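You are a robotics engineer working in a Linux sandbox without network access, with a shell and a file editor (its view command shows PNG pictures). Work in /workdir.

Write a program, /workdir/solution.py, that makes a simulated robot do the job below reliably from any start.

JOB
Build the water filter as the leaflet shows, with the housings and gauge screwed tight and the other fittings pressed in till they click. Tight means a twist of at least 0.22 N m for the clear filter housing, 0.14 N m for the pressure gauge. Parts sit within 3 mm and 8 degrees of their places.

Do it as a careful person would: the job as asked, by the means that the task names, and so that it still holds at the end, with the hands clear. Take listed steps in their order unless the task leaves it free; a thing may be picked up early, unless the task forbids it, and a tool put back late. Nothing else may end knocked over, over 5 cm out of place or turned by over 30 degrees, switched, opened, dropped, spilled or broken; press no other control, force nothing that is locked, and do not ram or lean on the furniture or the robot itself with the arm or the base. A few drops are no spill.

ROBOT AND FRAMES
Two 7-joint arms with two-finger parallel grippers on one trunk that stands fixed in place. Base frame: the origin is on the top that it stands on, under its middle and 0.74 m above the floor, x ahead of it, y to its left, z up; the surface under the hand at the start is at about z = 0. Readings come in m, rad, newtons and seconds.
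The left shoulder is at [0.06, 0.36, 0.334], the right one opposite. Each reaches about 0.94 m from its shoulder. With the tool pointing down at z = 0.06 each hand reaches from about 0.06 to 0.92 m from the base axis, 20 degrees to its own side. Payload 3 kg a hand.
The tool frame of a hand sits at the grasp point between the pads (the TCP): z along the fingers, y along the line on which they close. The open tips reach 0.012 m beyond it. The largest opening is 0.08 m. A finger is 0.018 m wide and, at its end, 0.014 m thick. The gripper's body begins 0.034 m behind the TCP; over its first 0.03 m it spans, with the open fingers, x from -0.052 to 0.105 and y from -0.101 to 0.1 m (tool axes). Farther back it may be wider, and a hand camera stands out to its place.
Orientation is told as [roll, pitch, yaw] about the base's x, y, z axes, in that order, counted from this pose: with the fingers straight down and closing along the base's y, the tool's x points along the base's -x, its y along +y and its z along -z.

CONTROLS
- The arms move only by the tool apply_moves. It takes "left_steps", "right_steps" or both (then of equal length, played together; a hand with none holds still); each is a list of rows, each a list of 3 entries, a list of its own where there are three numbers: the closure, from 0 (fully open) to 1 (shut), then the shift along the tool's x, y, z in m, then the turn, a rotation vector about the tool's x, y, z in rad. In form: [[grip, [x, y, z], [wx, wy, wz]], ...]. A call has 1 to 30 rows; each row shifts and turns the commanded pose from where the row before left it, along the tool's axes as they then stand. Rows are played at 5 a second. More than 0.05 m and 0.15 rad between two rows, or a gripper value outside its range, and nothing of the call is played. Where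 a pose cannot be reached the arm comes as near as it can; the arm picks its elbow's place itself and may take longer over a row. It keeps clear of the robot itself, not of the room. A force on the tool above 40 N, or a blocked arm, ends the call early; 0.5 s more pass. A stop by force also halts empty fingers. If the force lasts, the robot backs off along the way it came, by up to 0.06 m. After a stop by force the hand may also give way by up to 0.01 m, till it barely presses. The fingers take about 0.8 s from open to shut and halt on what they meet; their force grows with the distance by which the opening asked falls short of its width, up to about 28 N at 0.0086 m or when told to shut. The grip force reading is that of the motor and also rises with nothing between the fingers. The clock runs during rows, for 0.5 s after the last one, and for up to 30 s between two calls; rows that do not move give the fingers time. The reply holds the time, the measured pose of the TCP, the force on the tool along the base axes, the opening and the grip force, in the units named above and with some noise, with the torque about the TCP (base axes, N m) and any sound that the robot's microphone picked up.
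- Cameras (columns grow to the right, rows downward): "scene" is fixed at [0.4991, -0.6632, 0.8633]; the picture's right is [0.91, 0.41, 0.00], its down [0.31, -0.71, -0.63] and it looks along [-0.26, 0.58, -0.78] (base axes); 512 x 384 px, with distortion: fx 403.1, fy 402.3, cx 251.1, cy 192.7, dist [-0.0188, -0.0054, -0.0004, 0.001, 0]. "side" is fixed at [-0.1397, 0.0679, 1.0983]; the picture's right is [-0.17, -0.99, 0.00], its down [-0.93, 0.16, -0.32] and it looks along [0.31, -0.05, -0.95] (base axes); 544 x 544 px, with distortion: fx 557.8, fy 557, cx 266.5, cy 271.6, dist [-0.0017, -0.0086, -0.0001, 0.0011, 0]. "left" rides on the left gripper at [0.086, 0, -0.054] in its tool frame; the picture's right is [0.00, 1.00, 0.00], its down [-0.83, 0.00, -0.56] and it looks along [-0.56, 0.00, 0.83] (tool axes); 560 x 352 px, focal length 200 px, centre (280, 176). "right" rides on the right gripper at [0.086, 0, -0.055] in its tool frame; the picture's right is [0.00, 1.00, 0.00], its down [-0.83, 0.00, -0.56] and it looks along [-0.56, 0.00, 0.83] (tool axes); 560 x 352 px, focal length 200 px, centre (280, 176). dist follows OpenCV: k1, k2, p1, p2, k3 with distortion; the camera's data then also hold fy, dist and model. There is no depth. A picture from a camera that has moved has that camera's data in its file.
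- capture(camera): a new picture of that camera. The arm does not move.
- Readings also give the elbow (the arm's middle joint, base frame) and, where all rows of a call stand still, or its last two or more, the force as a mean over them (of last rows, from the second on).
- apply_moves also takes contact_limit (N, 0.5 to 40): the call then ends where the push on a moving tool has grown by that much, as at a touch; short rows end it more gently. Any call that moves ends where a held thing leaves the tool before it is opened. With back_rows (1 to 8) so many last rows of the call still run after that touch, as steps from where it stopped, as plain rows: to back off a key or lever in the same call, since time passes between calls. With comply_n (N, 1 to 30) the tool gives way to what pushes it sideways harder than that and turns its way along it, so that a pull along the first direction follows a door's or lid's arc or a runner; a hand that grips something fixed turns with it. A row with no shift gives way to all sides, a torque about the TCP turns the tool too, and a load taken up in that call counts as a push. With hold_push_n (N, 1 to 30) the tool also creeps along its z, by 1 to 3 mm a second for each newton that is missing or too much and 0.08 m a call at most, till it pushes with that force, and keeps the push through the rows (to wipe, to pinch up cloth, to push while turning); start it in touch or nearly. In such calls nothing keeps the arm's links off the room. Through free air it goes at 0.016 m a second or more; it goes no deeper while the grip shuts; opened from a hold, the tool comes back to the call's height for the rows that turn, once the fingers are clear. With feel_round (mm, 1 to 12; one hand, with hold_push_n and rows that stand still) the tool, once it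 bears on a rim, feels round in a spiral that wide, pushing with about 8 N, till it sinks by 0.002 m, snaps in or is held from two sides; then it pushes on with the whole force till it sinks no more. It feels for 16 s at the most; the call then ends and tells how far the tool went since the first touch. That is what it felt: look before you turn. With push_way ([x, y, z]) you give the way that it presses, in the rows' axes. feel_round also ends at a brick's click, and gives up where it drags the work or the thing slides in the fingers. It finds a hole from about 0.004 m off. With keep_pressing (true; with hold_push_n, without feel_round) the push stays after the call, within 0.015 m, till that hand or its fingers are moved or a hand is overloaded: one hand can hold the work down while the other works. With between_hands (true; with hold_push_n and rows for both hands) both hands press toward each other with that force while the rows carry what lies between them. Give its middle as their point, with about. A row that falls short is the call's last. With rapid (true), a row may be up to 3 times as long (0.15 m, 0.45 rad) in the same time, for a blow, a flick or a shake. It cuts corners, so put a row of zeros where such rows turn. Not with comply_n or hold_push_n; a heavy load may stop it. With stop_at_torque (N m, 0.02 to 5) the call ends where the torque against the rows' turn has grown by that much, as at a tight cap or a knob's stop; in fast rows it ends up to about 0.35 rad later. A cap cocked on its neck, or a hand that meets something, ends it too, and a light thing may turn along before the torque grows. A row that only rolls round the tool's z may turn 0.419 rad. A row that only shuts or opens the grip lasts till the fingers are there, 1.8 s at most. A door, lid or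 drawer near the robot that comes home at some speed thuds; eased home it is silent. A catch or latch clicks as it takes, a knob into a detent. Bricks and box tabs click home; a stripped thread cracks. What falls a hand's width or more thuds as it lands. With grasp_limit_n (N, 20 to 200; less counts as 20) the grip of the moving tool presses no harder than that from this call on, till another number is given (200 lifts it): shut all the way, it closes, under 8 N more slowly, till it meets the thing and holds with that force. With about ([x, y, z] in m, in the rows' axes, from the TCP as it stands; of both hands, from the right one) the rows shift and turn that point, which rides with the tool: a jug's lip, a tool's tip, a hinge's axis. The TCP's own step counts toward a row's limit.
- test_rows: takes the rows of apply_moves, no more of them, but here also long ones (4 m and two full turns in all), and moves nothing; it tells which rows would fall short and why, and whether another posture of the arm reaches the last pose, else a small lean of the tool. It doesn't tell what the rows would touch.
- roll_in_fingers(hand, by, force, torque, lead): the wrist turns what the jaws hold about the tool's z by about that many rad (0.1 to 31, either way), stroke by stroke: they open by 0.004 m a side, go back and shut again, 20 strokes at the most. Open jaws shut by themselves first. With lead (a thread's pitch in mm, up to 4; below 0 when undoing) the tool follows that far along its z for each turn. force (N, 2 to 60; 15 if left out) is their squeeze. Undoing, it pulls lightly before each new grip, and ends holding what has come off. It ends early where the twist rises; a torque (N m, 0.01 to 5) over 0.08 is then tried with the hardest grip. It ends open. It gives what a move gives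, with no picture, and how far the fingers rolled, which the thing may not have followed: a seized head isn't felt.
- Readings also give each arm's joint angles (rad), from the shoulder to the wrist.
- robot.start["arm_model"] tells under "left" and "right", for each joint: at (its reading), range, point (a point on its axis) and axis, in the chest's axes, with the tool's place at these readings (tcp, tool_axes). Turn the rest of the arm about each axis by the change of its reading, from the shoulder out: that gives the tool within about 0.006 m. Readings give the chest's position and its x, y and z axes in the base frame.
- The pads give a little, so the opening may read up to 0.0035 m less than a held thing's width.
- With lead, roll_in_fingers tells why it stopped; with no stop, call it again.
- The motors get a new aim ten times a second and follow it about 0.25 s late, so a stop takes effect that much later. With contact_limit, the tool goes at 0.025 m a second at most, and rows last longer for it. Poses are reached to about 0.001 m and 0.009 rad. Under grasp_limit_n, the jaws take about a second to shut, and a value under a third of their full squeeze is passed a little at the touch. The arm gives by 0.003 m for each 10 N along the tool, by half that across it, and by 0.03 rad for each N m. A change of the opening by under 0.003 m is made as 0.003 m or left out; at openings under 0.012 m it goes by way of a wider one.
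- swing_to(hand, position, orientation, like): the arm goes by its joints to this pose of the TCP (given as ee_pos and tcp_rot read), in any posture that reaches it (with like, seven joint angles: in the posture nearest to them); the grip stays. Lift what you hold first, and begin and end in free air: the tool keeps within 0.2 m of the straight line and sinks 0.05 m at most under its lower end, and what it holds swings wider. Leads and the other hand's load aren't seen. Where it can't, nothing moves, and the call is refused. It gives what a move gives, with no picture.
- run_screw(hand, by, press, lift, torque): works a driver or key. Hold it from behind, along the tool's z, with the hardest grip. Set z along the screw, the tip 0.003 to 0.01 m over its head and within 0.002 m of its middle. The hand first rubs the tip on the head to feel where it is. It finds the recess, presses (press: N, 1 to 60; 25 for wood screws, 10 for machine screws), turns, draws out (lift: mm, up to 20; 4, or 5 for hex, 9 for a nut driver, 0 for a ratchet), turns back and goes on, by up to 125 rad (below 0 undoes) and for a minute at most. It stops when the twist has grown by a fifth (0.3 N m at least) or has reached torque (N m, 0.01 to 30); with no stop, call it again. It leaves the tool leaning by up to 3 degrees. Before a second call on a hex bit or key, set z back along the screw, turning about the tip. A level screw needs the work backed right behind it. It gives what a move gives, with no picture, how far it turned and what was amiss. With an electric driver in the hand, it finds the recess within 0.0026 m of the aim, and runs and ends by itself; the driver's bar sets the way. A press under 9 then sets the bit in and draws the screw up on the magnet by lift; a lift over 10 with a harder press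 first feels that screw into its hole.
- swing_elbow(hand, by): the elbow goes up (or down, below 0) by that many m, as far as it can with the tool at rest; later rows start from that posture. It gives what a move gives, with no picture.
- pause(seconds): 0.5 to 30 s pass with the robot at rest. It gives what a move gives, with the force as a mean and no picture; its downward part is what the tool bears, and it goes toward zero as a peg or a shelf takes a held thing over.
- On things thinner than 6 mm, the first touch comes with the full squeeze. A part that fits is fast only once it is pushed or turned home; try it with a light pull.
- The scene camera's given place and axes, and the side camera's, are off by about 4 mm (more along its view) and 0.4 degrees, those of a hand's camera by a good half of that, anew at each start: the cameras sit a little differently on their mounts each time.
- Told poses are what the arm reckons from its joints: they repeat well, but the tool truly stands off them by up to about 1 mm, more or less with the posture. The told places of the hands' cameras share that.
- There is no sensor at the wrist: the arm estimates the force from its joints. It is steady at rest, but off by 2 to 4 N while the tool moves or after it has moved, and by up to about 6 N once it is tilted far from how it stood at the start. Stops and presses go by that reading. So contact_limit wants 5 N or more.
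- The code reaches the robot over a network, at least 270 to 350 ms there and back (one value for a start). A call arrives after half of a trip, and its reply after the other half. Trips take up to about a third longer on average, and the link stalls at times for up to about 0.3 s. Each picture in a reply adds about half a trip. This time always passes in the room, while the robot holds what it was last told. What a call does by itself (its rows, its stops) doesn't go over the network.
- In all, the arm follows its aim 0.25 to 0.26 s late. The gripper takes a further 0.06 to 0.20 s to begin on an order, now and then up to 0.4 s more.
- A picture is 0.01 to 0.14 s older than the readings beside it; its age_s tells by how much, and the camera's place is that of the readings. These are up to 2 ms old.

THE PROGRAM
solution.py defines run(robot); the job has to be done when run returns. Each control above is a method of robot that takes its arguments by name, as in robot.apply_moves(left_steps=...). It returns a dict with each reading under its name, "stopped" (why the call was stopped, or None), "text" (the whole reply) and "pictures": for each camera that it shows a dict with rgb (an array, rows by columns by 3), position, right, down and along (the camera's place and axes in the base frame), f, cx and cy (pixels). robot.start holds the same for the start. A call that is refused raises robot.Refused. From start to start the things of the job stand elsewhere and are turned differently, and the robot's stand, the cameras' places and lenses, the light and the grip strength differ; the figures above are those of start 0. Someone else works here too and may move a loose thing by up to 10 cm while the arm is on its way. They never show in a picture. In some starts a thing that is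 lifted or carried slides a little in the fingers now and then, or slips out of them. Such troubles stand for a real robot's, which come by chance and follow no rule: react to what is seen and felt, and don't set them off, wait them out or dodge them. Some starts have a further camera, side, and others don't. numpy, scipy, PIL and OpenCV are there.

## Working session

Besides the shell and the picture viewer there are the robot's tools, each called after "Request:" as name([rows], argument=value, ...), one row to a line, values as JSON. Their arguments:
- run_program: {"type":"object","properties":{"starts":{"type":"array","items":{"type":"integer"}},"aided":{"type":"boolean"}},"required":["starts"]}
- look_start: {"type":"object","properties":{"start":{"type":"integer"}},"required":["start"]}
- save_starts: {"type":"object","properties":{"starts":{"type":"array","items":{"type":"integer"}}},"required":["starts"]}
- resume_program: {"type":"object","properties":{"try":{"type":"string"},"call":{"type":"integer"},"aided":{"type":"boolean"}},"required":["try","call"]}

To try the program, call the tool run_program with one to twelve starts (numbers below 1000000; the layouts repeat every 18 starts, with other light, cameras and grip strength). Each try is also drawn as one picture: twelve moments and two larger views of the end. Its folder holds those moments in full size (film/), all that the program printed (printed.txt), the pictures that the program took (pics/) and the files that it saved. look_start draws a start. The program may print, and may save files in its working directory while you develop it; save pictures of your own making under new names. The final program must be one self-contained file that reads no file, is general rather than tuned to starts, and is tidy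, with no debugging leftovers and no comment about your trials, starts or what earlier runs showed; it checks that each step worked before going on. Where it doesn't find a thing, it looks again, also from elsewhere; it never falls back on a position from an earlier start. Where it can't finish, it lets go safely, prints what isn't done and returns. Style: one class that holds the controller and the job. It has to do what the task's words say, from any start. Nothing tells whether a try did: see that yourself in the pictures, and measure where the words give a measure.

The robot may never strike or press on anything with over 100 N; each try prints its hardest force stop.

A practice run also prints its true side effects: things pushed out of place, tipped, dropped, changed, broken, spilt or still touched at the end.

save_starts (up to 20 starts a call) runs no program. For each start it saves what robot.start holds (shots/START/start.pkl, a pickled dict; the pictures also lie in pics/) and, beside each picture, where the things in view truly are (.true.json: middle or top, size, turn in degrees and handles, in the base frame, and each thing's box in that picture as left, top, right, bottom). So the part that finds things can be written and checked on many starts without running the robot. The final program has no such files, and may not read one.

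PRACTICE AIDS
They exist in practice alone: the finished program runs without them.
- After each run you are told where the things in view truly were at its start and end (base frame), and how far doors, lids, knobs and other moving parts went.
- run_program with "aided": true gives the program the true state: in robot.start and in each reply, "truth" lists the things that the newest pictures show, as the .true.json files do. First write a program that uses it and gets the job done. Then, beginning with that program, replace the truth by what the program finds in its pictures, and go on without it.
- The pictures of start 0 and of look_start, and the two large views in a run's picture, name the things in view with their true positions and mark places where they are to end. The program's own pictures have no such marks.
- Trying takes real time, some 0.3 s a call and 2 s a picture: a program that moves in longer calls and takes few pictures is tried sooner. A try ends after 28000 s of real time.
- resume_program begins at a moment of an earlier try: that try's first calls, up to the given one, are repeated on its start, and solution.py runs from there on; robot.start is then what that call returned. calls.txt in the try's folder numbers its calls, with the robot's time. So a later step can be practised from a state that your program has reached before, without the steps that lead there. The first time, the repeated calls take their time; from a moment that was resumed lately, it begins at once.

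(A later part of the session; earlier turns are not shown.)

```bash
cd /workdir; tail -n +151 view/truths.txt | cut -c1-125 | sed 's/\[0.0[0-9]*, 0.0[0-9]*, 0.[0-9]*\] //; s/{}//' 
```

```text
    steel filter spout       [0.418, -0.374, 0.089] -104.0 4 [0.007, 0.171] 
    water filter leaflet     [0.634, -0.039, 0.133] [0.42, 0.193, 0.265] -89.0 0 [0.0, 0.265] 
    white inlet elbow        [0.391, 0.187, 0.012] -146.0 68 [-0.005, 0.028] 
START 9 [0.509, 0.3458, 0.3424] [0.6411, -0.162, 0.3163] [-0.0001, -0.0001, 0.3339] [1.0, 0.0, 0.0] [ 0.0735 -0.7544  0.7094]
    black carbon filter      [0.313, -0.24, 0.054] -169.0 0 [0.008, 0.1] 
    blue flow knob           [0.18, -0.256, 0.015] 127.0 22 [-0.002, 0.033] 
    clear filter housing     [0.309, 0.158, 0.064] -7.0 0 [0.008, 0.12] 
    clear filter housing     [0.379, 0.343, 0.064] 82.0 0 [0.008, 0.12] 
    clear filter housing     [0.41, 0.172, 0.064] 32.0 0 [0.008, 0.12] 
    cream sediment filter    [0.475, -0.221, 0.047] 53.0 43 [-0.006, 0.1] 
    filter base              [0.249, -0.003, 0.029] [0.29, 0.14, 0.058] -180.0 0 [0.0, 0.058] 
    green mineral filter     [0.311, -0.297, 0.054] 83.0 0 [0.008, 0.1] 
    orange sealing ring      [0.211, 0.2, 0.017] -95.0 0 [0.015, 0.019] 
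    orange sealing ring      [0.219, 0.283, 0.017] -95.0 0 [0.015, 0.019] 
    orange sealing ring      [0.226, 0.367, 0.017] -95.0 0 [0.015, 0.019] 
    pressure gauge           [0.213, -0.329, 0.025] 33.0 0 [0.008, 0.042] 
    red flush stopper        [0.294, 0.225, 0.024] -95.0 0 [0.011, 0.037] 
    steel filter spout       [0.407, -0.411, 0.089] -90.0 4 [0.007, 0.171] 
    water filter leaflet     [0.584, -0.059, 0.133] [0.42, 0.193, 0.265] -91.0 0 [0.0, 0.265] 
    white inlet elbow        [0.324, 0.368, 0.016] -96.0 90 [0.006, 0.027] 
START 10 [0.5603, 0.2678, 0.32] [0.6295, -0.1956, 0.2982] [-0.0, 0.0, 0.3341] [1.0, 0.0004, 0.0] [-0.0994 -0.0018  0.8894] [0
    black carbon filter      [0.406, -0.382, 0.054] -18.0 0 [0.008, 0.1] 
    blue flow knob           [0.188, -0.299, 0.015] -79.0 23 [-0.002, 0.033] 
    clear filter housing     [0.305, 0.415, 0.028] -175.0 90 [-0.009, 0.065] 
    clear filter housing     [0.326, 0.098, 0.064] -1.0 0 [0.008, 0.12] 
    clear filter housing     [0.414, 0.241, 0.064] -177.0 0 [0.008, 0.12] 
    cream sediment filter    [0.266, -0.439, 0.054] 90.0 0 [0.008, 0.1] 
    filter base              [0.288, -0.079, 0.029] [0.29, 0.14, 0.058] -154.0 0 [0.0, 0.058] 
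    green mineral filter     [0.364, -0.286, 0.054] -31.0 0 [0.008, 0.1] 
    orange sealing ring      [0.218, 0.297, 0.017] -89.0 0 [0.015, 0.019] 
    orange sealing ring      [0.219, 0.213, 0.017] -89.0 0 [0.015, 0.019] 
    orange sealing ring      [0.22, 0.129, 0.017] -89.0 0 [0.015, 0.019] 
    pressure gauge           [0.238, -0.346, 0.025] 79.0 0 [0.008, 0.042] 
    red flush stopper        [0.305, 0.209, 0.021] 147.0 0 [0.008, 0.034] 
    steel filter spout       [0.381, -0.481, 0.089] -102.0 4 [0.007, 0.171] 
    water filter leaflet     [0.578, 0.017, 0.133] [0.42, 0.193, 0.265] -94.0 0 [0.0, 0.265] 
    white inlet elbow        [0.395, 0.154, 0.016] 159.0 90 [0.006, 0.027] 
START 11 [0.5821, 0.2848, 0.3231] [0.5045, -0.1436, 0.3322] [-0.0, -0.0002, 0.3339] [1.0, 0.0, 0.0] [ 0.2229 -0.6347  0.8598]
    black carbon filter      [0.345, -0.275, 0.054] 5.0 0 [0.008, 0.1] 
    blue flow knob           [0.255, -0.252, 0.019] -96.0 0 [0.008, 0.029] 
    clear filter housing     [0.428, 0.379, 0.064] -118.0 0 [0.008, 0.12] 
    clear filter housing     [0.442, 0.148, 0.064] -141.0 0 [0.008, 0.12] 
    clear filter housing     [0.469, 0.271, 0.064] 42.0 0 [0.008, 0.12] 
    cream sediment filter    [0.299, -0.441, 0.054] 161.0 0 [0.008, 0.1] 
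    filter base              [0.343, -0.057, 0.029] [0.29, 0.14, 0.058] 159.0 0 [0.0, 0.058] 
    green mineral filter     [0.44, -0.238, 0.054] -177.0 0 [0.008, 0.1] 
    orange sealing ring      [0.265, 0.196, 0.017] -94.0 0 [0.015, 0.019] 
    orange sealing ring      [0.271, 0.28, 0.017] -94.0 0 [0.015, 0.019] 
    orange sealing ring      [0.277, 0.364, 0.017] -94.0 0 [0.015, 0.019] 
    pressure gauge           [0.247, -0.329, 0.027] -96.0 0 [0.01, 0.044] 
    red flush stopper        [0.333, 0.234, 0.021] 31.0 0 [0.008, 0.034] 
    steel filter spout       [0.411, -0.423, 0.089] -96.0 4 [0.007, 0.171] 
    water filter leaflet     [0.629, -0.033, 0.133] [0.42, 0.193, 0.265] -88.0 0 [0.0, 0.265] 
    white inlet elbow        [0.353, 0.171, 0.016] 128.0 90 [0.006, 0.027] 
START 12 [0.5529, 0.3216, 0.3537] [0.556, -0.2034, 0.3051] [-0.0002, -0.0001, 0.334] [1.0, 0.0004, 0.0] [ 0.2964 -0.7461  0.9
    black carbon filter      [0.38, -0.446, 0.054] 27.0 0 [0.008, 0.1] 
    blue flow knob           [0.238, -0.229, 0.019] -53.0 0 [0.008, 0.029] 
    clear filter housing     [0.459, 0.152, 0.064] 38.0 2 [0.007, 0.121] 
    clear filter housing     [0.471, 0.273, 0.064] -88.0 0 [0.008, 0.12] 
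    clear filter housing     [0.542, 0.419, 0.028] 130.0 91 [-0.002, 0.058] 
    cream sediment filter    [0.445, -0.235, 0.054] 78.0 0 [0.008, 0.1] 
    filter base              [0.322, -0.004, 0.029] [0.29, 0.14, 0.058] -176.0 0 [0.0, 0.058] 
    green mineral filter     [0.299, -0.528, 0.02] 177.0 90 [-0.007, 0.047] 
    orange sealing ring      [0.267, 0.189, 0.017] -94.0 0 [0.015, 0.019] 
    orange sealing ring      [0.273, 0.273, 0.017] -94.0 0 [0.015, 0.019] 
    orange sealing ring      [0.279, 0.356, 0.017] -94.0 0 [0.015, 0.019] 
    pressure gauge           [0.25, -0.335, 0.025] 33.0 0 [0.008, 0.042] 
    red flush stopper        [0.345, 0.179, 0.016] 176.0 90 [0.005, 0.027] 
    steel filter spout       [0.443, -0.427, 0.089] -93.0 4 [0.007, 0.171] 
    water filter leaflet     [0.619, -0.055, 0.133] [0.42, 0.193, 0.265] -89.0 0 [0.0, 0.265] 
    white inlet elbow        [0.379, 0.343, 0.016] -118.0 90 [0.006, 0.027] 
START 13 [0.4616, 0.5062, 0.2799] [0.4855, 0.0016, 0.3558] [1.0, 0.0, 0.0] [-0.0965  0.0091  0.8925] [0
    black carbon filter      [0.415, -0.163, 0.054] -31.0 0 [0.008, 0.1] 
    blue flow knob           [0.253, -0.112, 0.017] 102.0 31 [-0.001, 0.035] 
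    clear filter housing     [0.36, 0.319, 0.064] 171.0 0 [0.008, 0.12] 
    clear filter housing     [0.407, 0.433, 0.064] 114.0 0 [0.008, 0.12] 
    clear filter housing     [0.445, 0.511, 0.064] -90.0 0 [0.008, 0.12] 
    cream sediment filter    [0.391, -0.261, 0.054] 9.0 0 [0.008, 0.1] 
    filter base              [0.32, 0.118, 0.029] [0.29, 0.14, 0.058] 160.0 0 [0.0, 0.058] 
    green mineral filter     [0.485, -0.182, 0.054] -68.0 0 [0.008, 0.1] 
    grey parts board         [0.365, 0.425, 0.011] [0.25, 0.25, 0.022] -90.0 0 [0.0, 0.022] 
    orange sealing ring      [0.28, 0.341, 0.017] -90.0 0 [0.015, 0.019] 
    orange sealing ring      [0.28, 0.425, 0.017] -90.0 0 [0.015, 0.019] 
    orange sealing ring      [0.28, 0.509, 0.017] -90.0 0 [0.015, 0.019] 
    pressure gauge           [0.273, -0.178, 0.025] -173.0 0 [0.008, 0.042] 
    red flush stopper        [0.36, 0.373, 0.024] -90.0 0 [0.011, 0.037] 
    steel filter spout       [0.483, -0.274, 0.089] -88.0 4 [0.007, 0.171] 
    white inlet elbow        [0.391, 0.527, 0.016] -84.0 90 [0.006, 0.027] 
START 14 [0.5508, 0.3838, 0.2811] [0.6567, -0.1994, 0.2598] [1.0, 0.0, 0.0] [ 0.521  -0.7839  0.6936] [
    black carbon filter      [0.48, -0.317, 0.054] 149.0 0 [0.008, 0.1] 
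    blue flow knob           [0.227, -0.215, 0.015] -152.0 23 [-0.002, 0.033] 
    clear filter housing     [0.37, 0.156, 0.064] 6.0 0 [0.008, 0.12] 
    clear filter housing     [0.45, 0.469, 0.028] -177.0 90 [-0.012, 0.068] 
    clear filter housing     [0.472, 0.182, 0.064] -38.0 0 [0.008, 0.12] 
    cream sediment filter    [0.263, -0.447, 0.054] 52.0 0 [0.008, 0.1] 
    filter base              [0.324, -0.014, 0.029] [0.29, 0.14, 0.058] -159.0 0 [0.0, 0.058] 
    green mineral filter     [0.396, -0.315, 0.054] 4.0 0 [0.008, 0.1] 
    orange sealing ring      [0.28, 0.191, 0.017] -90.0 0 [0.015, 0.019] 
    orange sealing ring      [0.28, 0.275, 0.017] -90.0 0 [0.015, 0.019] 
    orange sealing ring      [0.28, 0.359, 0.017] -90.0 0 [0.015, 0.019] 
    pressure gauge           [0.248, -0.309, 0.025] -67.0 0 [0.008, 0.042] 
    red flush stopper        [0.4, 0.293, 0.021] -93.0 0 [0.008, 0.034] 
    steel filter spout       [0.453, -0.407, 0.089] -90.0 4 [0.007, 0.171] 
    water filter leaflet     [0.638, -0.036, 0.133] [0.42, 0.193, 0.265] -89.0 0 [0.0, 0.265] 
    white inlet elbow        [0.496, 0.289, 0.012] 54.0 97 [-0.001, 0.026] 
START 15 [0.4934, 0.2155, 0.2516] [0.4713, -0.1172, 0.307] [-0.0001, 0.0001, 0.334] [1.0, 0.0004, 0.0] [ 0.1704 -0.6453  0.88
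    black carbon filter      [0.394, -0.25, 0.054] 26.0 0 [0.008, 0.1] 
    blue flow knob           [0.227, -0.191, 0.011] -122.0 0 [0.0, 0.021] 
    clear filter housing     [0.422, 0.185, 0.064] -20.0 0 [0.008, 0.12] 
    clear filter housing     [0.476, 0.446, 0.028] 138.0 90 [-0.012, 0.068] 
    clear filter housing     [0.508, 0.31, 0.028] 90.0 90 [-0.001, 0.056] 
    cream sediment filter    [0.341, -0.397, 0.054] 90.0 0 [0.008, 0.1] 
    filter base              [0.306, -0.054, 0.029] [0.29, 0.14, 0.058] 9.0 0 [0.0, 0.058] 
    green mineral filter     [0.434, -0.323, 0.054] -136.0 0 [0.008, 0.1] 
    orange sealing ring      [0.23, 0.191, 0.017] -90.0 0 [0.015, 0.019] 
    orange sealing ring      [0.23, 0.275, 0.017] -90.0 0 [0.015, 0.019] 
    orange sealing ring      [0.23, 0.359, 0.017] -90.0 0 [0.015, 0.019] 
    pressure gauge           [0.217, -0.313, 0.025] -60.0 0 [0.008, 0.042] 
    red flush stopper        [0.319, 0.188, 0.021] 120.0 0 [0.008, 0.034] 
    steel filter spout       [0.403, -0.425, 0.089] -92.0 4 [0.007, 0.171] 
    water filter leaflet     [0.59, -0.069, 0.133] [0.42, 0.193, 0.265] -89.0 0 [0.0, 0.265] 
    white inlet elbow        [0.379, 0.33, 0.016] 45.0 90 [0.006, 0.027] 
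START 16 [0.4482, 0.5097, 0.3614] [0.5579, 0.045, 0.2748] [1.0, 0.0, 0.0] [ 0.43   -0.5468  0.8401] 
    black carbon filter      [0.429, -0.165, 0.054] -118.0 0 [0.008, 0.1] 
    blue flow knob           [0.271, -0.186, 0.019] -127.0 0 [0.008, 0.029] 
    clear filter housing     [0.444, 0.418, 0.064] -89.0 0 [0.008, 0.12] 
    clear filter housing     [0.446, 0.332, 0.064] -89.0 0 [0.008, 0.12] 
    clear filter housing     [0.467, 0.503, 0.064] 79.0 0 [0.008, 0.12] 
    cream sediment filter    [0.321, -0.251, 0.054] 132.0 0 [0.008, 0.1] 
    filter base              [0.382, 0.109, 0.029] [0.29, 0.14, 0.058] 93.0 0 [0.0, 0.058] 
    green mineral filter     [0.402, -0.247, 0.054] 56.0 0 [0.008, 0.1] 
    orange sealing ring      [0.277, 0.499, 0.017] -89.0 0 [0.015, 0.019] 
    orange sealing ring      [0.279, 0.415, 0.017] -89.0 0 [0.015, 0.019] 
    orange sealing ring      [0.281, 0.331, 0.017] -89.0 0 [0.015, 0.019] 
    pressure gauge           [0.259, -0.116, 0.017] -8.0 0 [0.0, 0.034] 
    red flush stopper        [0.394, 0.343, 0.021] -145.0 0 [0.008, 0.034] 
    steel filter spout       [0.481, -0.289, 0.089] -90.0 4 [0.007, 0.171] 
    water filter leaflet     [0.635, 0.072, 0.133] [0.42, 0.193, 0.265] -92.0 0 [0.0, 0.265] 
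    white inlet elbow        [0.356, 0.518, 0.016] 125.0 90 [0.006, 0.027] 
START 17 [0.4971, 0.4518, 0.2729] [0.6306, -0.0663, 0.2905] [0.0, -0.0, 0.334] [1.0, 0.0, 0.0] [0.2981 0.6759 0.9648] [-0.023
    black carbon filter      [0.361, -0.247, 0.054] 25.0 0 [0.008, 0.1] 
    blue flow knob           [0.273, -0.129, 0.019] -35.0 0 [0.008, 0.029] 
    clear filter housing     [0.403, 0.181, 0.028] 176.0 91 [-0.003, 0.059] 
    clear filter housing     [0.428, 0.495, 0.064] -70.0 0 [0.008, 0.12] 
    clear filter housing     [0.544, 0.409, 0.028] -85.0 90 [-0.009, 0.065] 
    cream sediment filter    [0.444, -0.202, 0.054] 109.0 0 [0.008, 0.1] 
    filter base              [0.328, 0.042, 0.029] [0.29, 0.14, 0.058] -28.0 0 [0.0, 0.058] 
    green mineral filter     [0.274, -0.323, 0.054] -108.0 0 [0.008, 0.1] 
    orange sealing ring      [0.262, 0.462, 0.017] -86.0 0 [0.015, 0.019] 
    orange sealing ring      [0.268, 0.379, 0.017] -86.0 0 [0.015, 0.019] 
    orange sealing ring      [0.274, 0.295, 0.017] -86.0 0 [0.015, 0.019] 
    pressure gauge           [0.27, -0.197, 0.025] 91.0 0 [0.008, 0.042] 
    red flush stopper        [0.349, 0.392, 0.021] -72.0 0 [0.008, 0.034] 
    steel filter spout       [0.46, -0.315, 0.089] -91.0 4 [0.007, 0.171] 
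    water filter leaflet     [0.617, 0.132, 0.133] [0.42, 0.193, 0.265] -90.0 0 [0.0, 0.265] 
    white inlet elbow        [0.346, 0.517, 0.013] -81.0 90 [-0.002, 0.029] 
START 18 [0.5291, 0.4369, 0.269] [0.543, -0.0997, 0.2534] [-0.0001, -0.0, 0.3339] [1.0, 0.0004, 0.0] [ 0.2024 -0.8755  0.661 
    black carbon filter      [0.386, -0.33, 0.054] -176.0 0 [0.008, 0.1] 
    blue flow knob           [0.204, -0.182, 0.015] 157.0 90 [-0.006, 0.036] 
    clear filter housing     [0.322, 0.189, 0.064] -165.0 0 [0.008, 0.12] 
    clear filter housing     [0.342, 0.373, 0.064] -87.0 0 [0.008, 0.12] 
    clear filter housing     [0.347, 0.288, 0.064] -87.0 0 [0.008, 0.12] 
    cream sediment filter    [0.305, -0.43, 0.054] 100.0 0 [0.008, 0.1] 
    filter base              [0.212, -0.034, 0.029] [0.29, 0.14, 0.058] -5.0 0 [0.0, 0.058] 
    green mineral filter     [0.257, -0.269, 0.054] 101.0 0 [0.008, 0.1] 
    orange sealing ring      [0.178, 0.362, 0.017] -87.0 0 [0.015, 0.019] 
    orange sealing ring      [0.182, 0.278, 0.017] -87.0 0 [0.015, 0.019] 
    orange sealing ring      [0.187, 0.194, 0.017] -87.0 0 [0.015, 0.019] 
    pressure gauge           [0.214, -0.356, 0.022] -127.0 51 [-0.01, 0.054] 
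    red flush stopper        [0.233, 0.298, 0.021] 48.0 0 [0.008, 0.034] 
    steel filter spout       [0.368, -0.409, 0.089] -90.0 5 [0.006, 0.171] 
    water filter leaflet     [0.522, -0.062, 0.133] [0.42, 0.193, 0.265] -90.0 0 [0.0, 0.265] 
    white inlet elbow        [0.284, 0.368, 0.016] 63.0 90 [0.006, 0.027] 
START 19 [0.3133, 0.4312, 0.3308] [0.6232, -0.0025, 0.2854] [-0.0, 0.0, 0.3339] [1.0, 0.0004, 0.0] [ 0.5242 -0.6707  0.6908] 
    black carbon filter      [0.396, -0.26, 0.054] 72.0 0 [0.008, 0.1] 
    blue flow knob           [0.278, -0.064, 0.019] 44.0 0 [0.008, 0.029] 
    clear filter housing     [0.353, 0.226, 0.039] 151.0 78 [-0.008, 0.087] 
    clear filter housing     [0.44, 0.505, 0.064] -94.0 0 [0.008, 0.12] 
    clear filter housing     [0.443, 0.297, 0.064] -121.0 0 [0.008, 0.12] 
    cream sediment filter    [0.483, -0.013, 0.02] -11.0 90 [-0.007, 0.047] 
    filter base              [0.325, 0.104, 0.029] [0.29, 0.14, 0.058] -4.0 0 [0.0, 0.058] 
    green mineral filter     [0.253, -0.287, 0.054] -46.0 0 [0.008, 0.1] 
    orange sealing ring      [0.263, 0.347, 0.017] -94.0 0 [0.015, 0.019] 
    orange sealing ring      [0.269, 0.431, 0.017] -94.0 0 [0.015, 0.019] 
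    orange sealing ring      [0.275, 0.515, 0.017] -94.0 0 [0.015, 0.019] 
    pressure gauge           [0.263, -0.181, 0.025] -85.0 0 [0.008, 0.042] 
    red flush stopper        [0.367, 0.411, 0.021] -142.0 0 [0.008, 0.034] 
    steel filter spout       [0.456, -0.276, 0.089] -96.0 4 [0.007, 0.171] 
    water filter leaflet     [0.614, 0.182, 0.133] [0.42, 0.193, 0.265] -93.0 0 [0.0, 0.265] 
    white inlet elbow        [0.383, 0.534, 0.016] 30.0 90 [0.006, 0.027] 
```

View /workdir/view/side0.png

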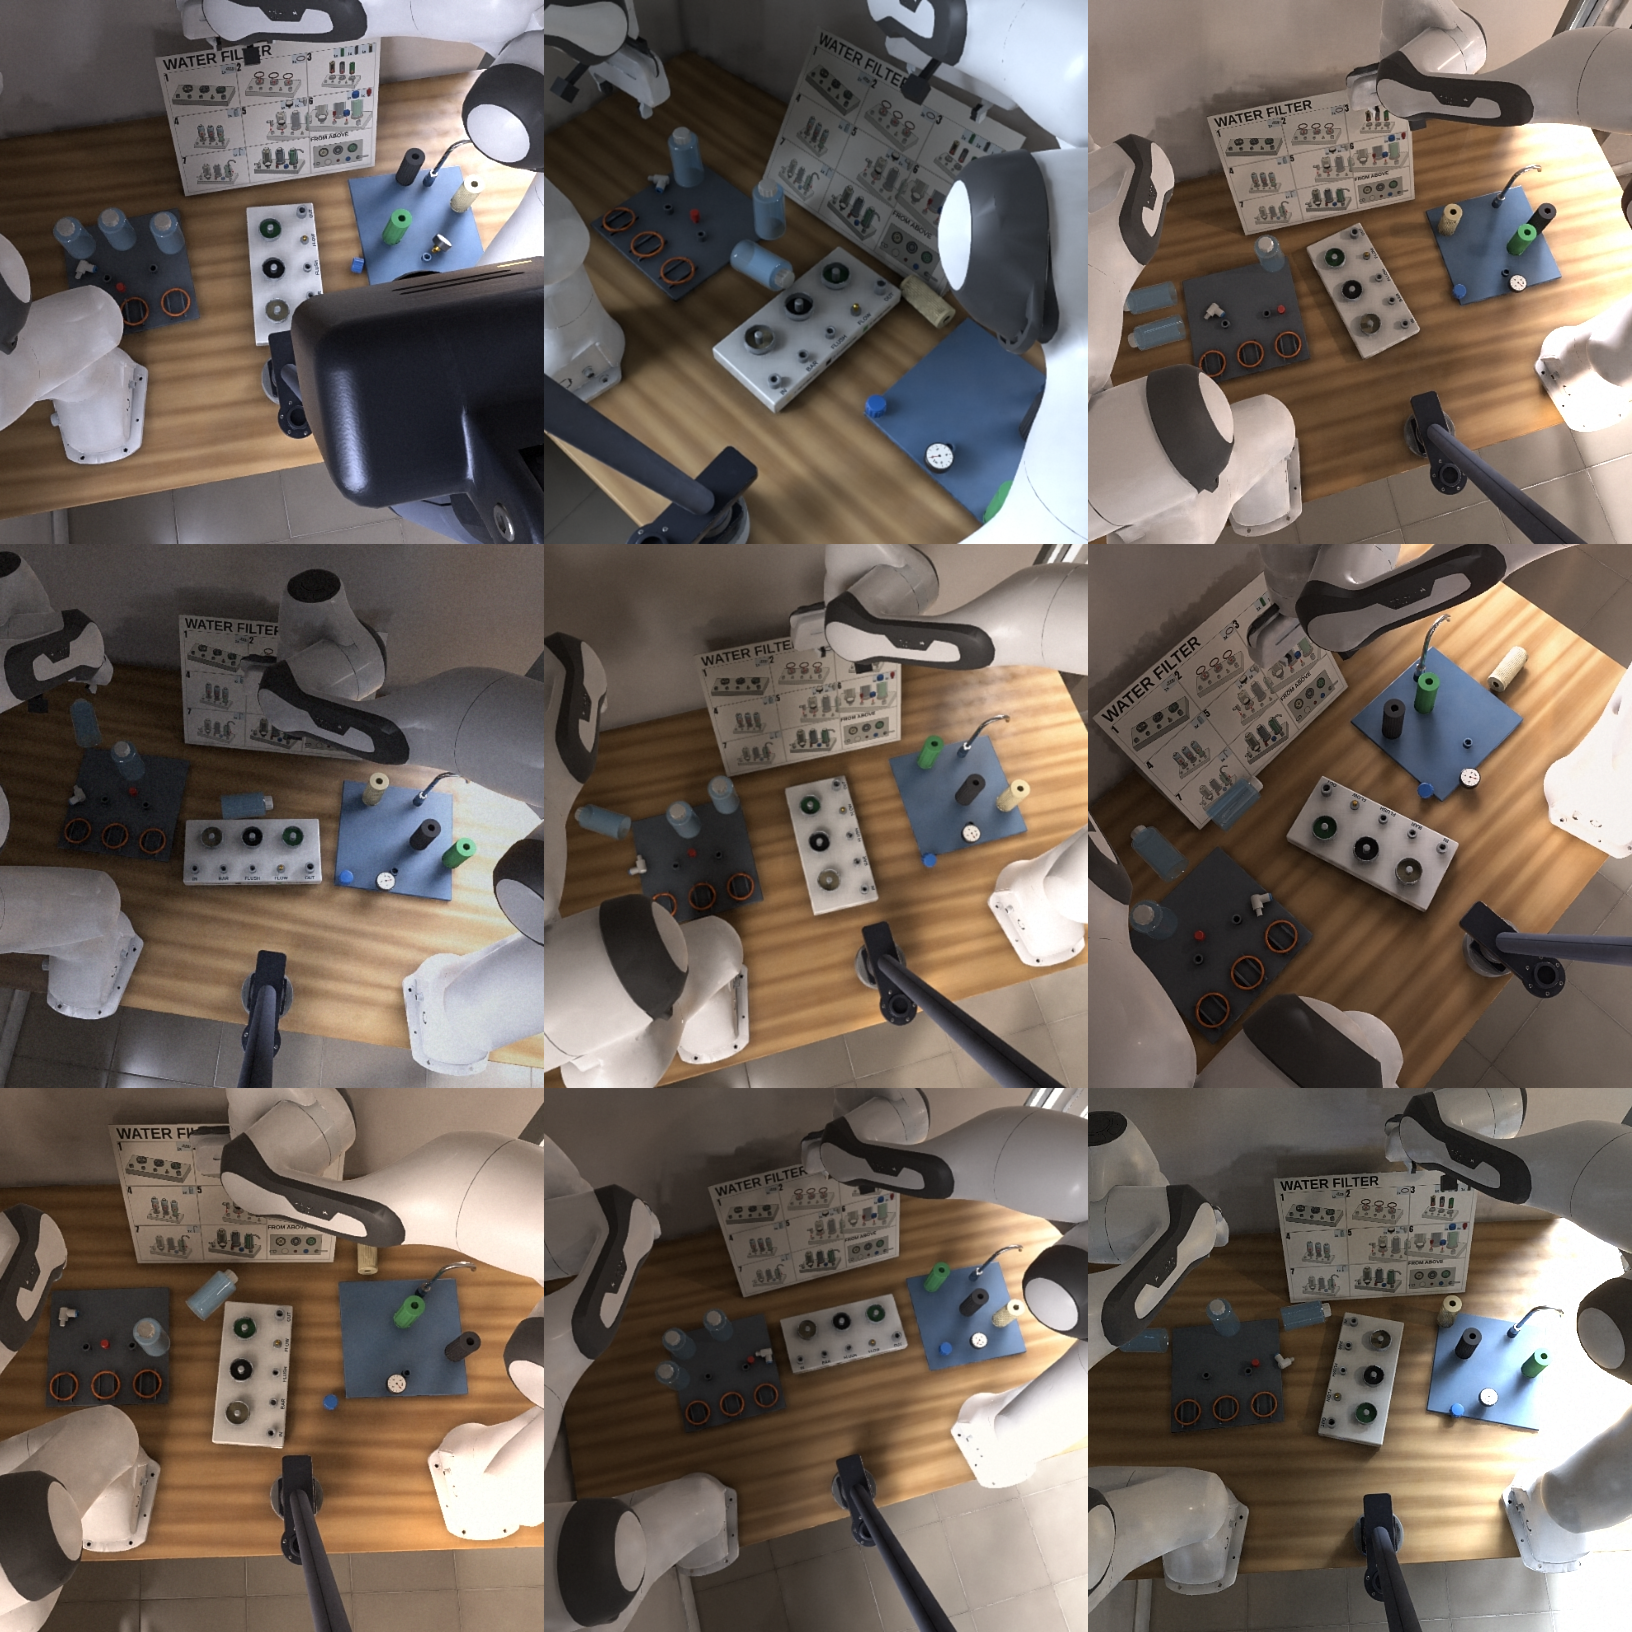

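View /workdir/view/side1.png

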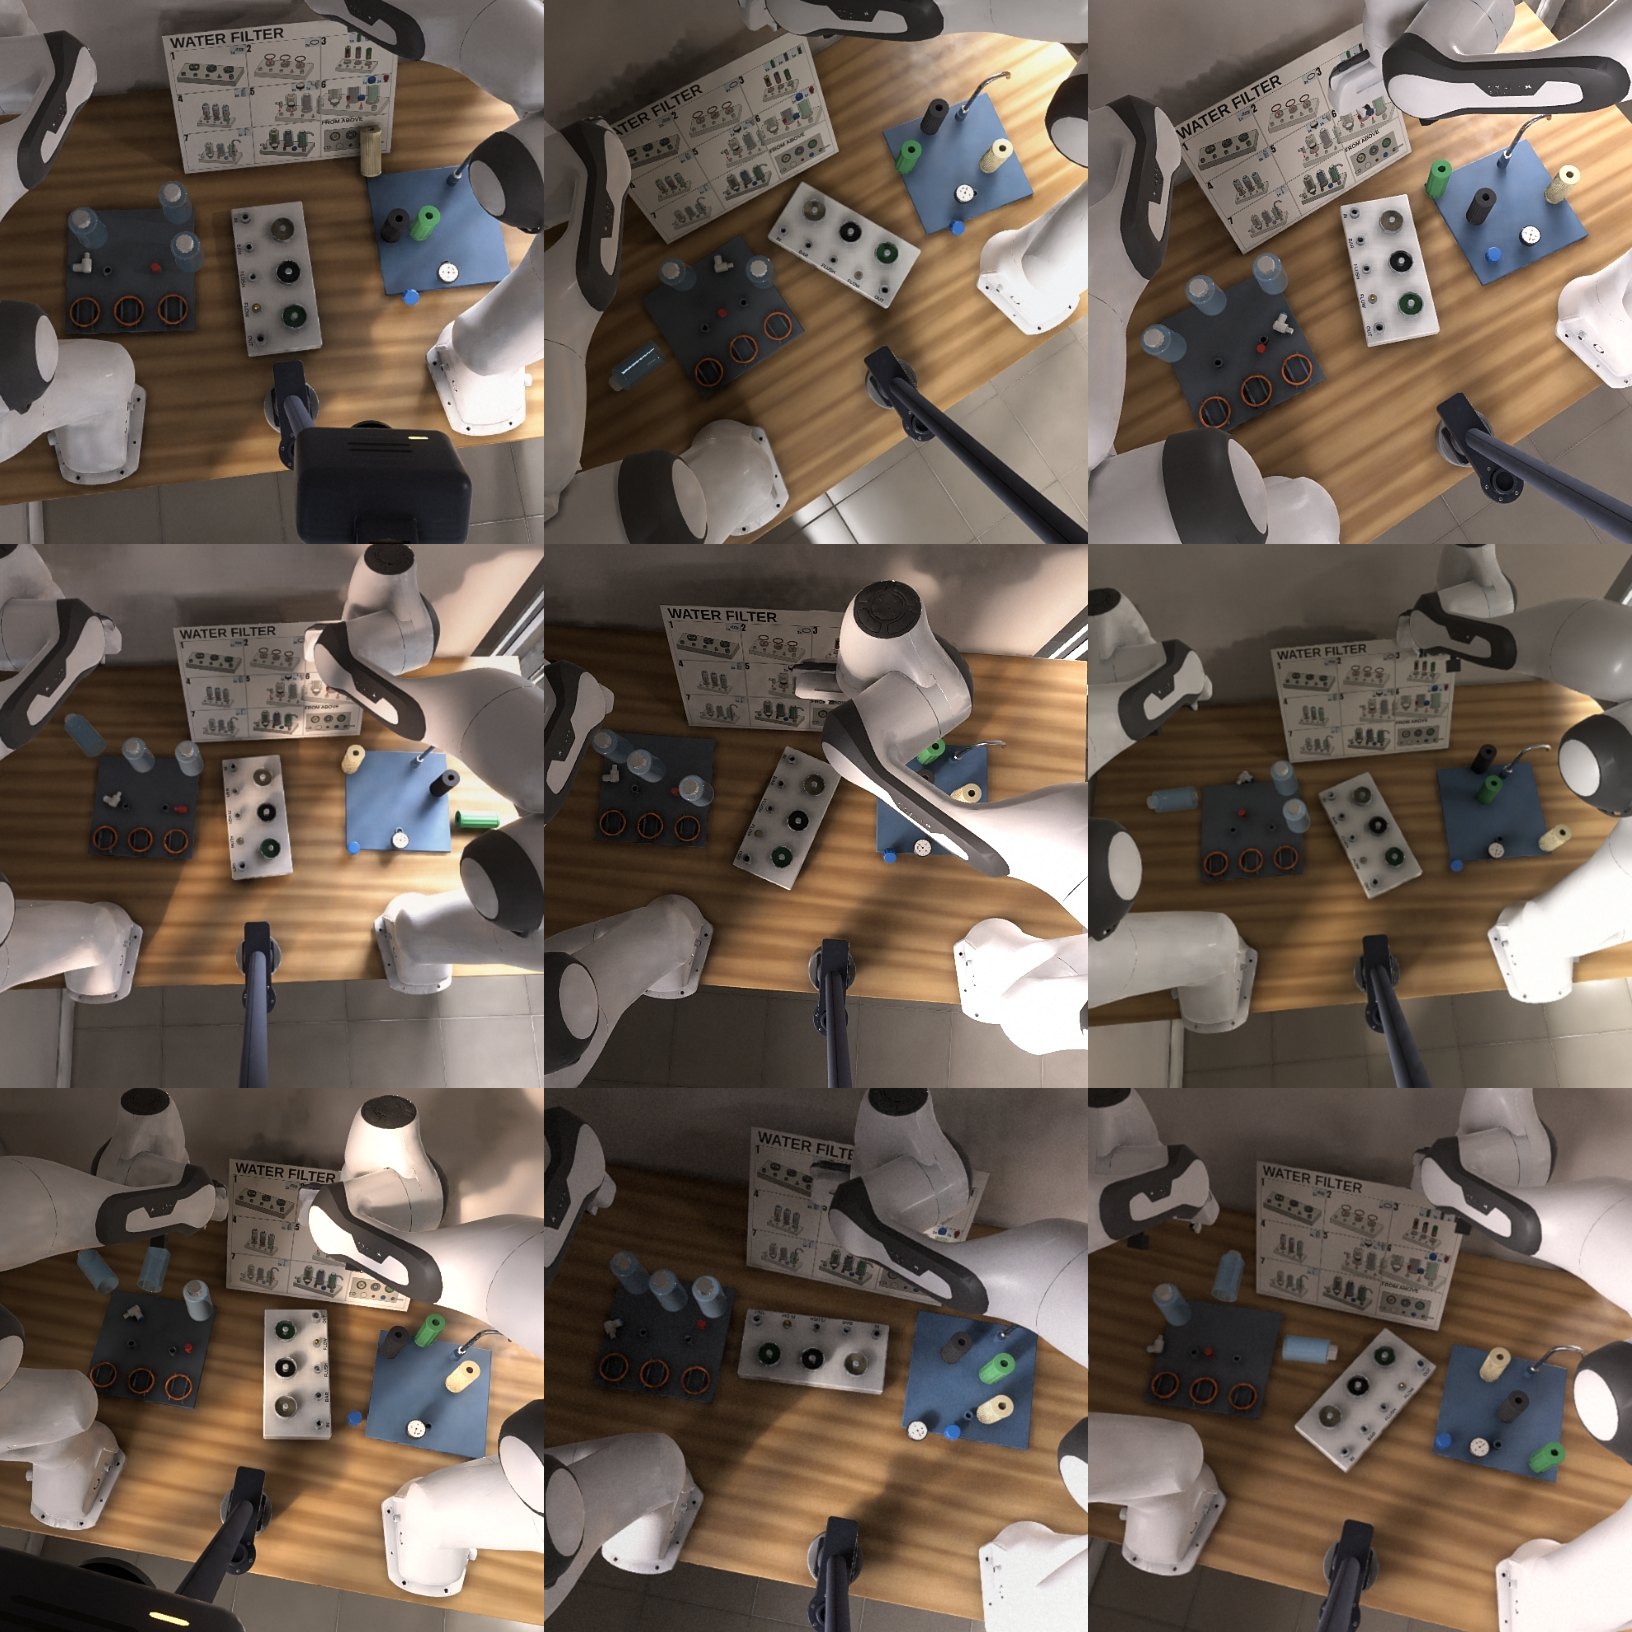

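Request:
look_start(start=3)

```text
time: 0.0
left_ee_pos: [0.4939, 0.4555, 0.2613]
left_tcp_rot: [0.0, 0.0, 0.0]
left_contact_force: [0.0, 0.0, 0.0]
left_moment: [0.0, 0.0, 0.0]
left_opening: 0.0801
left_grip_force: 0.0
left_joint angles: [-0.208, -0.213, -0.009, 2.506, -0.002, 0.848, -0.215]
left_elbow: [0.0731, 0.3631, 0.66]
right_ee_pos: [0.4846, 0.0097, 0.2932]
right_tcp_rot: [0.0, 0.0, 0.0]
right_contact_force: [0.0, 0.0, 0.0]
right_moment: [0.0, 0.0, 0.0]
right_opening: 0.0801
right_grip_force: 0.0
right_joint angles: [0.644, 0.086, 0.073, 2.066, -0.007, 0.991, 0.721]
right_elbow: [0.143, -0.29, 0.642]
chest position: [-0.0001, -0.0001, 0.3339]
chest axes: [[1.0, 0.0, 0.0], [0.0, 1.0, 0.0], [0.0, 0.0, 1.0]]
pictures: runs/002_start3/pics/000_scene.png, runs/002_start3/pics/000_right.png, runs/002_start3/pics/000_left.png, runs/002_start3/pics/000_side.png
```

```bash
cd /workdir; cat > tools/basic.py <<'E'
import numpy as np, math
from scipy.spatial.transform import Rotation as Rot
R0=np.diag([-1.,1.,-1.])
def rv(v): return Rot.from_rotvec(v).as_matrix()
def Rz(a): return rv([0,0,a])
def Ry(a): return rv([0,a,0])
def Rx(a): return rv([a,0,0])
class B:
    def __init__(s,robot):
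        s.r=robot; s.last=robot.start; s.cmd={}; s.g={'left':0,'right':0}
        for h in ('left','right'): s.cmd[h]=s.pose(h)
    def pose(s,h):
        return np.array(s.last[h+'_ee_pos']), Rot.from_euler('xyz',s.last[h+'_tcp_rot']).as_matrix()@R0
    def rows(s,h,p,R,step=0.04,turn=0.14,start=None):
        p0,Ra=start or s.cmd[h]; p=np.array(p,float)
        w=Rot.from_matrix(Ra.T@R).as_rotvec()
        n=max(1,math.ceil(np.linalg.norm(p-p0)/step),math.ceil(np.linalg.norm(w)/turn))
        out=[]
        for i in range(n):
            Ri=Ra@rv(w*i/n)
            out.append([s.g[h],(Ri.T@(p-p0)/n).tolist(),(w/n).tolist()])
        return out
    def go(s,h,p,R,step=0.04,turn=0.14,**k):
        rows=s.rows(h,p,R,step,turn)
        for i in range(0,len(rows),30):
            s.last=s.r.apply_moves(**{h+'_steps':rows[i:i+30]},**k)
            if s.last['stopped']: print('STOP',s.last['stopped']); break
        q,Q=s.pose(h)
        print(h,'err',np.round((q-p)*1000,1),np.round(Rot.from_matrix(Q@R.T).as_rotvec(),3),'t',s.last['time'],list(s.last['pictures']))
        s.cmd[h]=s.pose(h)
        return s.last
    def campose(s,h,c,R):
        return np.array(c)-R@np.array([0.086,0,-0.054])
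    def look(s,h,target,dist,R):
        al=R@np.array([-0.5626,0,0.8268])
        s.go(h,s.campose(h,np.array(target)-al*dist,R),R)
        return s.r.capture(camera=h)
E
cat tools/basic.py > solution.py; cat >> solution.py <<'E'
def run(robot):
    b=B(robot)
    print([m for m in dir(robot) if not m.startswith('_')])
    R=Ry(-0.5)@R0
    b.go('right',[0.42,0.06,0.3],R0)
    print(b.last['text'])
    for zz,xx in ((0.21,0.645),(0.13,0.605),(0.07,0.575)):
        for y in (0.2,0.064,-0.07):
            d=0.135 if zz>0.1 else 0.16
            r=b.look('right',[xx,y,zz],d,R if zz>0.1 else Ry(-0.2)@R0)
        b.go('right',b.cmd['right'][0]+[-0.03,0,0.02],R)
    print(r['text'], r.keys())
    b.go('right',[0.42,0.06,0.3],R0)
    b.look('right',[0.6,0.064,0.13],0.22,R)
E
```

```text
(no output)
```

Request:
run_program(starts=[3], aided=true)

```text
start 3: the program ran to its end; ended at 30 s after 25 calls; force stops 0; side effects: none; picture: runs/003_start3/film.png
truly, at the start (base frame, m): filter base middle [0.286, 0.071, 0.029], turned -81.0 degrees; orange sealing ring middle [0.28, 0.459, 0.017], turned -90.0 degrees; cream sediment filter middle [0.452, -0.175, 0.054], turned 69.0 degrees; orange sealing ring middle [0.28, 0.375, 0.017], turned -90.0 degrees; black carbon filter middle [0.362, -0.286, 0.054], turned 142.0 degrees; orange sealing ring middle [0.28, 0.291, 0.017], turned -90.0 degrees; green mineral filter middle [0.331, -0.357, 0.054], turned -20.0 degrees; clear filter housing middle [0.547, 0.512, 0.028], turned 116.0 degrees; clear filter housing middle [0.445, 0.375, 0.064], turned -90.0 degrees; clear filter housing middle [0.388, 0.099, 0.028], turned -165.0 degrees; white inlet elbow middle [0.362, 0.488, 0.016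], turned -49.0 degrees; pressure gauge middle [0.255, -0.213, 0.025], turned 63.0 degrees; red flush stopper middle [0.385, 0.357, 0.021], turned -100.0 degrees; blue flow knob middle [0.256, -0.133, 0.019], turned 123.0 degrees; steel filter spout middle [0.457, -0.311, 0.089], turned -90.0 degrees; water filter leaflet middle [0.636, 0.064, 0.133], turned -88.0 degrees
truly, at the end (base frame, m): filter base middle [0.286, 0.071, 0.029], turned -81.0 degrees; orange sealing ring middle [0.28, 0.459, 0.017], turned -90.0 degrees; cream sediment filter middle [0.452, -0.175, 0.054], turned 69.0 degrees; orange sealing ring middle [0.28, 0.375, 0.017], turned -90.0 degrees; black carbon filter middle [0.362, -0.286, 0.054], turned 142.0 degrees; orange sealing ring middle [0.28, 0.291, 0.017], turned -90.0 degrees; green mineral filter middle [0.331, -0.357, 0.054], turned -20.0 degrees; clear filter housing middle [0.547, 0.512, 0.028], turned 116.0 degrees; clear filter housing middle [0.445, 0.375, 0.064], turned -90.0 degrees; clear filter housing middle [0.388, 0.099, 0.028], turned -165.0 degrees; white inlet elbow middle [0.362, 0.488, 0.016], turned -49.0 degrees; pressure gauge middle [0.255, -0.213, 0.025], turned 63.0 degrees; red flush stopper middle [0.385, 0.357, 0.021], turned -100.0 degrees; blue flow knob middle [0.256, -0.133, 0.019], turned 123.0 degrees; steel filter spout middle [0.457, -0.311, 0.089], turned -90.0 degrees; water filter leaflet middle [0.636, 0.064, 0.133], turned -88.0 degrees
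['Refused', 'start']
right err [-0.1  0.  -0.1] [-0.002 -0.002 -0.   ] t 1.3 []
time: 1.3
left_ee_pos: [0.4938, 0.4555, 0.2612]
left_tcp_rot: [0.0, 0.0, 0.0]
left_contact_force: [0.0, 0.0, 0.0]
left_moment: [-0.01, 0.0, 0.0]
left_opening: 0.0801
left_grip_force: 0.0
left_joint angles: [-0.208, -0.213, -0.009, 2.506, -0.002, 0.848, -0.215]
left_elbow: [0.073, 0.3642, 0.66]
right_ee_pos: [0.4199, 0.06, 0.2999]
right_tcp_rot: [-0.002, -0.002, 0.0]
right_contact_force: [-0.5, -0.7, -0.9]
right_moment: [0.14, -0.13, -0.03]
right_opening: 0.0801
right_grip_force: 0.1
right_joint angles: [0.717, 0.049, 0.148, 2.094, -0.01, 0.998, 0.869]
right_elbow: [0.1251, -0.2872, 0.6459]
right joints allow a turn about the tool's z of: [1.222, -4.363]
chest position: [-0.0001, -0.0001, 0.3339]
chest axes: [[1.0, 0.0, 0.0], [0.0, 1.0, 0.0], [0.0, 0.0, 1.0]]
right err [0.5 0.5 0.7] [-0.     0.005  0.002] t 3.5 []
right err [-0.8  0.  -0.9] [ 0.006 -0.004 -0.004] t 5.5 []
right err [ 0.6 -0.2  0.8] [-0.002 -0.004  0.001] t 7.5 []
right err [ 0.7 -1.  -0.6] [ 0.     0.003 -0.001] t 8.8 []
right err [-1.3  1.  -0.1] [-0.002  0.003  0.002] t 11.3 []
right err [-0.3 -0.7  0. ] [ 0.004 -0.001  0.007] t 13.3 []
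right err [-0.9  0.2  1. ] [ 0.002 -0.001 -0.001] t 15.3 []
right err [ 0.9  0.4 -0.1] [-0.008  0.003 -0.002] t 16.7 []
right err [ 0.2 -0.1  0.1] [-0.002  0.003 -0.   ] t 18.9 []
right err [ 0.1 -0.6  0.3] [ 0.009 -0.006  0.002] t 20.9 []
right err [-0.5  0.9  0.6] [ 0.     0.003 -0.002] t 22.9 []
right err [ 0.8 -0.2  0.2] [-0.004 -0.003 -0.002] t 24.7 []
taken dict_keys(['stopped', 'text', 'taken', 'truth', 'pictures'])
right err [ 0.2 -0.7  0. ] [ 0.002 -0.002  0.005] t 27.5 []
right err [-0.6  0.2 -0.4] [-0.004  0.008  0.   ] t 29.8 []
```

```bash
cd /workdir; ls runs/003_start3 runs/003_start3/pics runs/003_start3/film; cat runs/003_start3/calls.txt | head; cat > tools/mont.py <<'E'
import sys
from PIL import Image
import argparse
a=argparse.ArgumentParser(); a.add_argument('out'); a.add_argument('files',nargs='+'); a.add_argument('-c',type=int,default=3); a.add_argument('-s',type=float,default=1); a.add_argument('-r',action='store_true'); a.add_argument('-b',default=None)
a=a.parse_args()
ims=[Image.open(f).convert('RGB') for f in a.files]
if a.b: ims=[i.crop(tuple(map(int,a.b.split(',')))) for i in ims]
if a.r: ims=[i.rotate(180) for i in ims]
ims=[i.resize((int(i.width*a.s),int(i.height*a.s)),Image.LANCZOS) for i in ims]
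w=max(i.width for i in ims);h=max(i.height for i in ims)
M=Image.new('RGB',(w*min(a.c,len(ims)),h*((len(ims)+a.c-1)//a.c)))
for k,i in enumerate(ims): M.paste(i,((k%a.c)*w,(k//a.c)*h))
M.save(a.out)
E
python3 tools/mont.py view/a.png $(ls runs/003_start3/pics/*right.png | tail -10 | head -9) -r
```

```text
runs/003_start3:
calls.txt
film
film.png
pics
printed.txt
solution.py

runs/003_start3/film:
00_0s.png
01_5s.png
02_5s.png
03_11s.png
04_11s.png
05_17s.png
06_17s.png
07_23s.png
08_23s.png
09_30s.png
10_30s.png
11_30s.png

runs/003_start3/pics:
000_left.json
000_left.png
000_right.json
000_right.png
000_scene.json
000_scene.png
000_side.json
000_side.png
003_right.json
003_right.png
006_right.json
006_right.png
008_right.json
008_right.png
012_right.json
012_right.png
014_right.json
014_right.png
016_right.json
016_right.png
020_right.json
020_right.png
022_right.json
022_right.png
025_right.json
025_right.png
030_right.json
030_right.png
1 1.3 s apply_moves
2 3.5 s apply_moves
3 3.7 s capture
4 5.5 s apply_moves
5 5.7 s capture
6 7.5 s apply_moves
7 7.7 s capture
8 8.8 s apply_moves
9 11.3 s apply_moves
10 11.6 s capture
```

View /workdir/view/a.png

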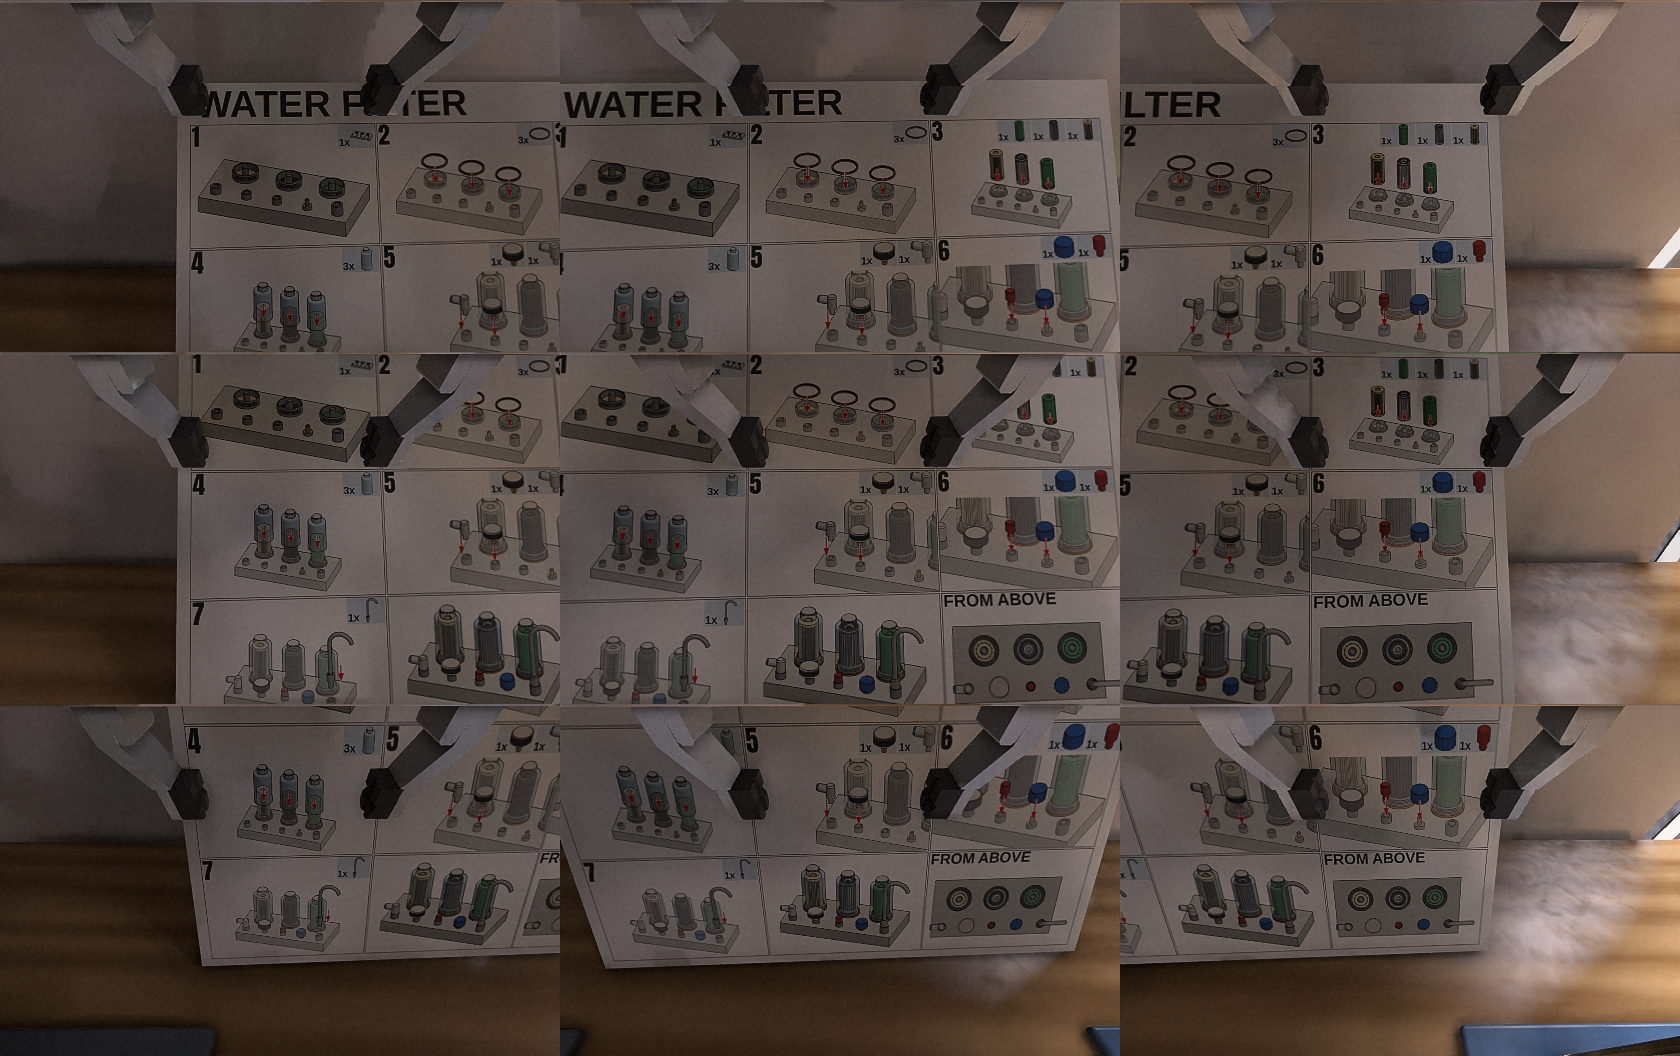

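```bash
cd /workdir; python3 -c "
from PIL import Image, ImageOps
a=Image.open('runs/003_start3/pics/014_right.png').rotate(180).crop((10,110,560,352)).resize((1650,726),Image.LANCZOS)
b=Image.open('runs/003_start3/pics/006_right.png').rotate(180).crop((0,115,550,245)).resize((1650,390),Image.LANCZOS)
M=Image.new('RGB',(1650,1116));M.paste(b,(0,0));M.paste(a,(0,390))
ImageOps.autocontrast(M,0.5).save('view/a.png')"
```

```text
(no output)
```

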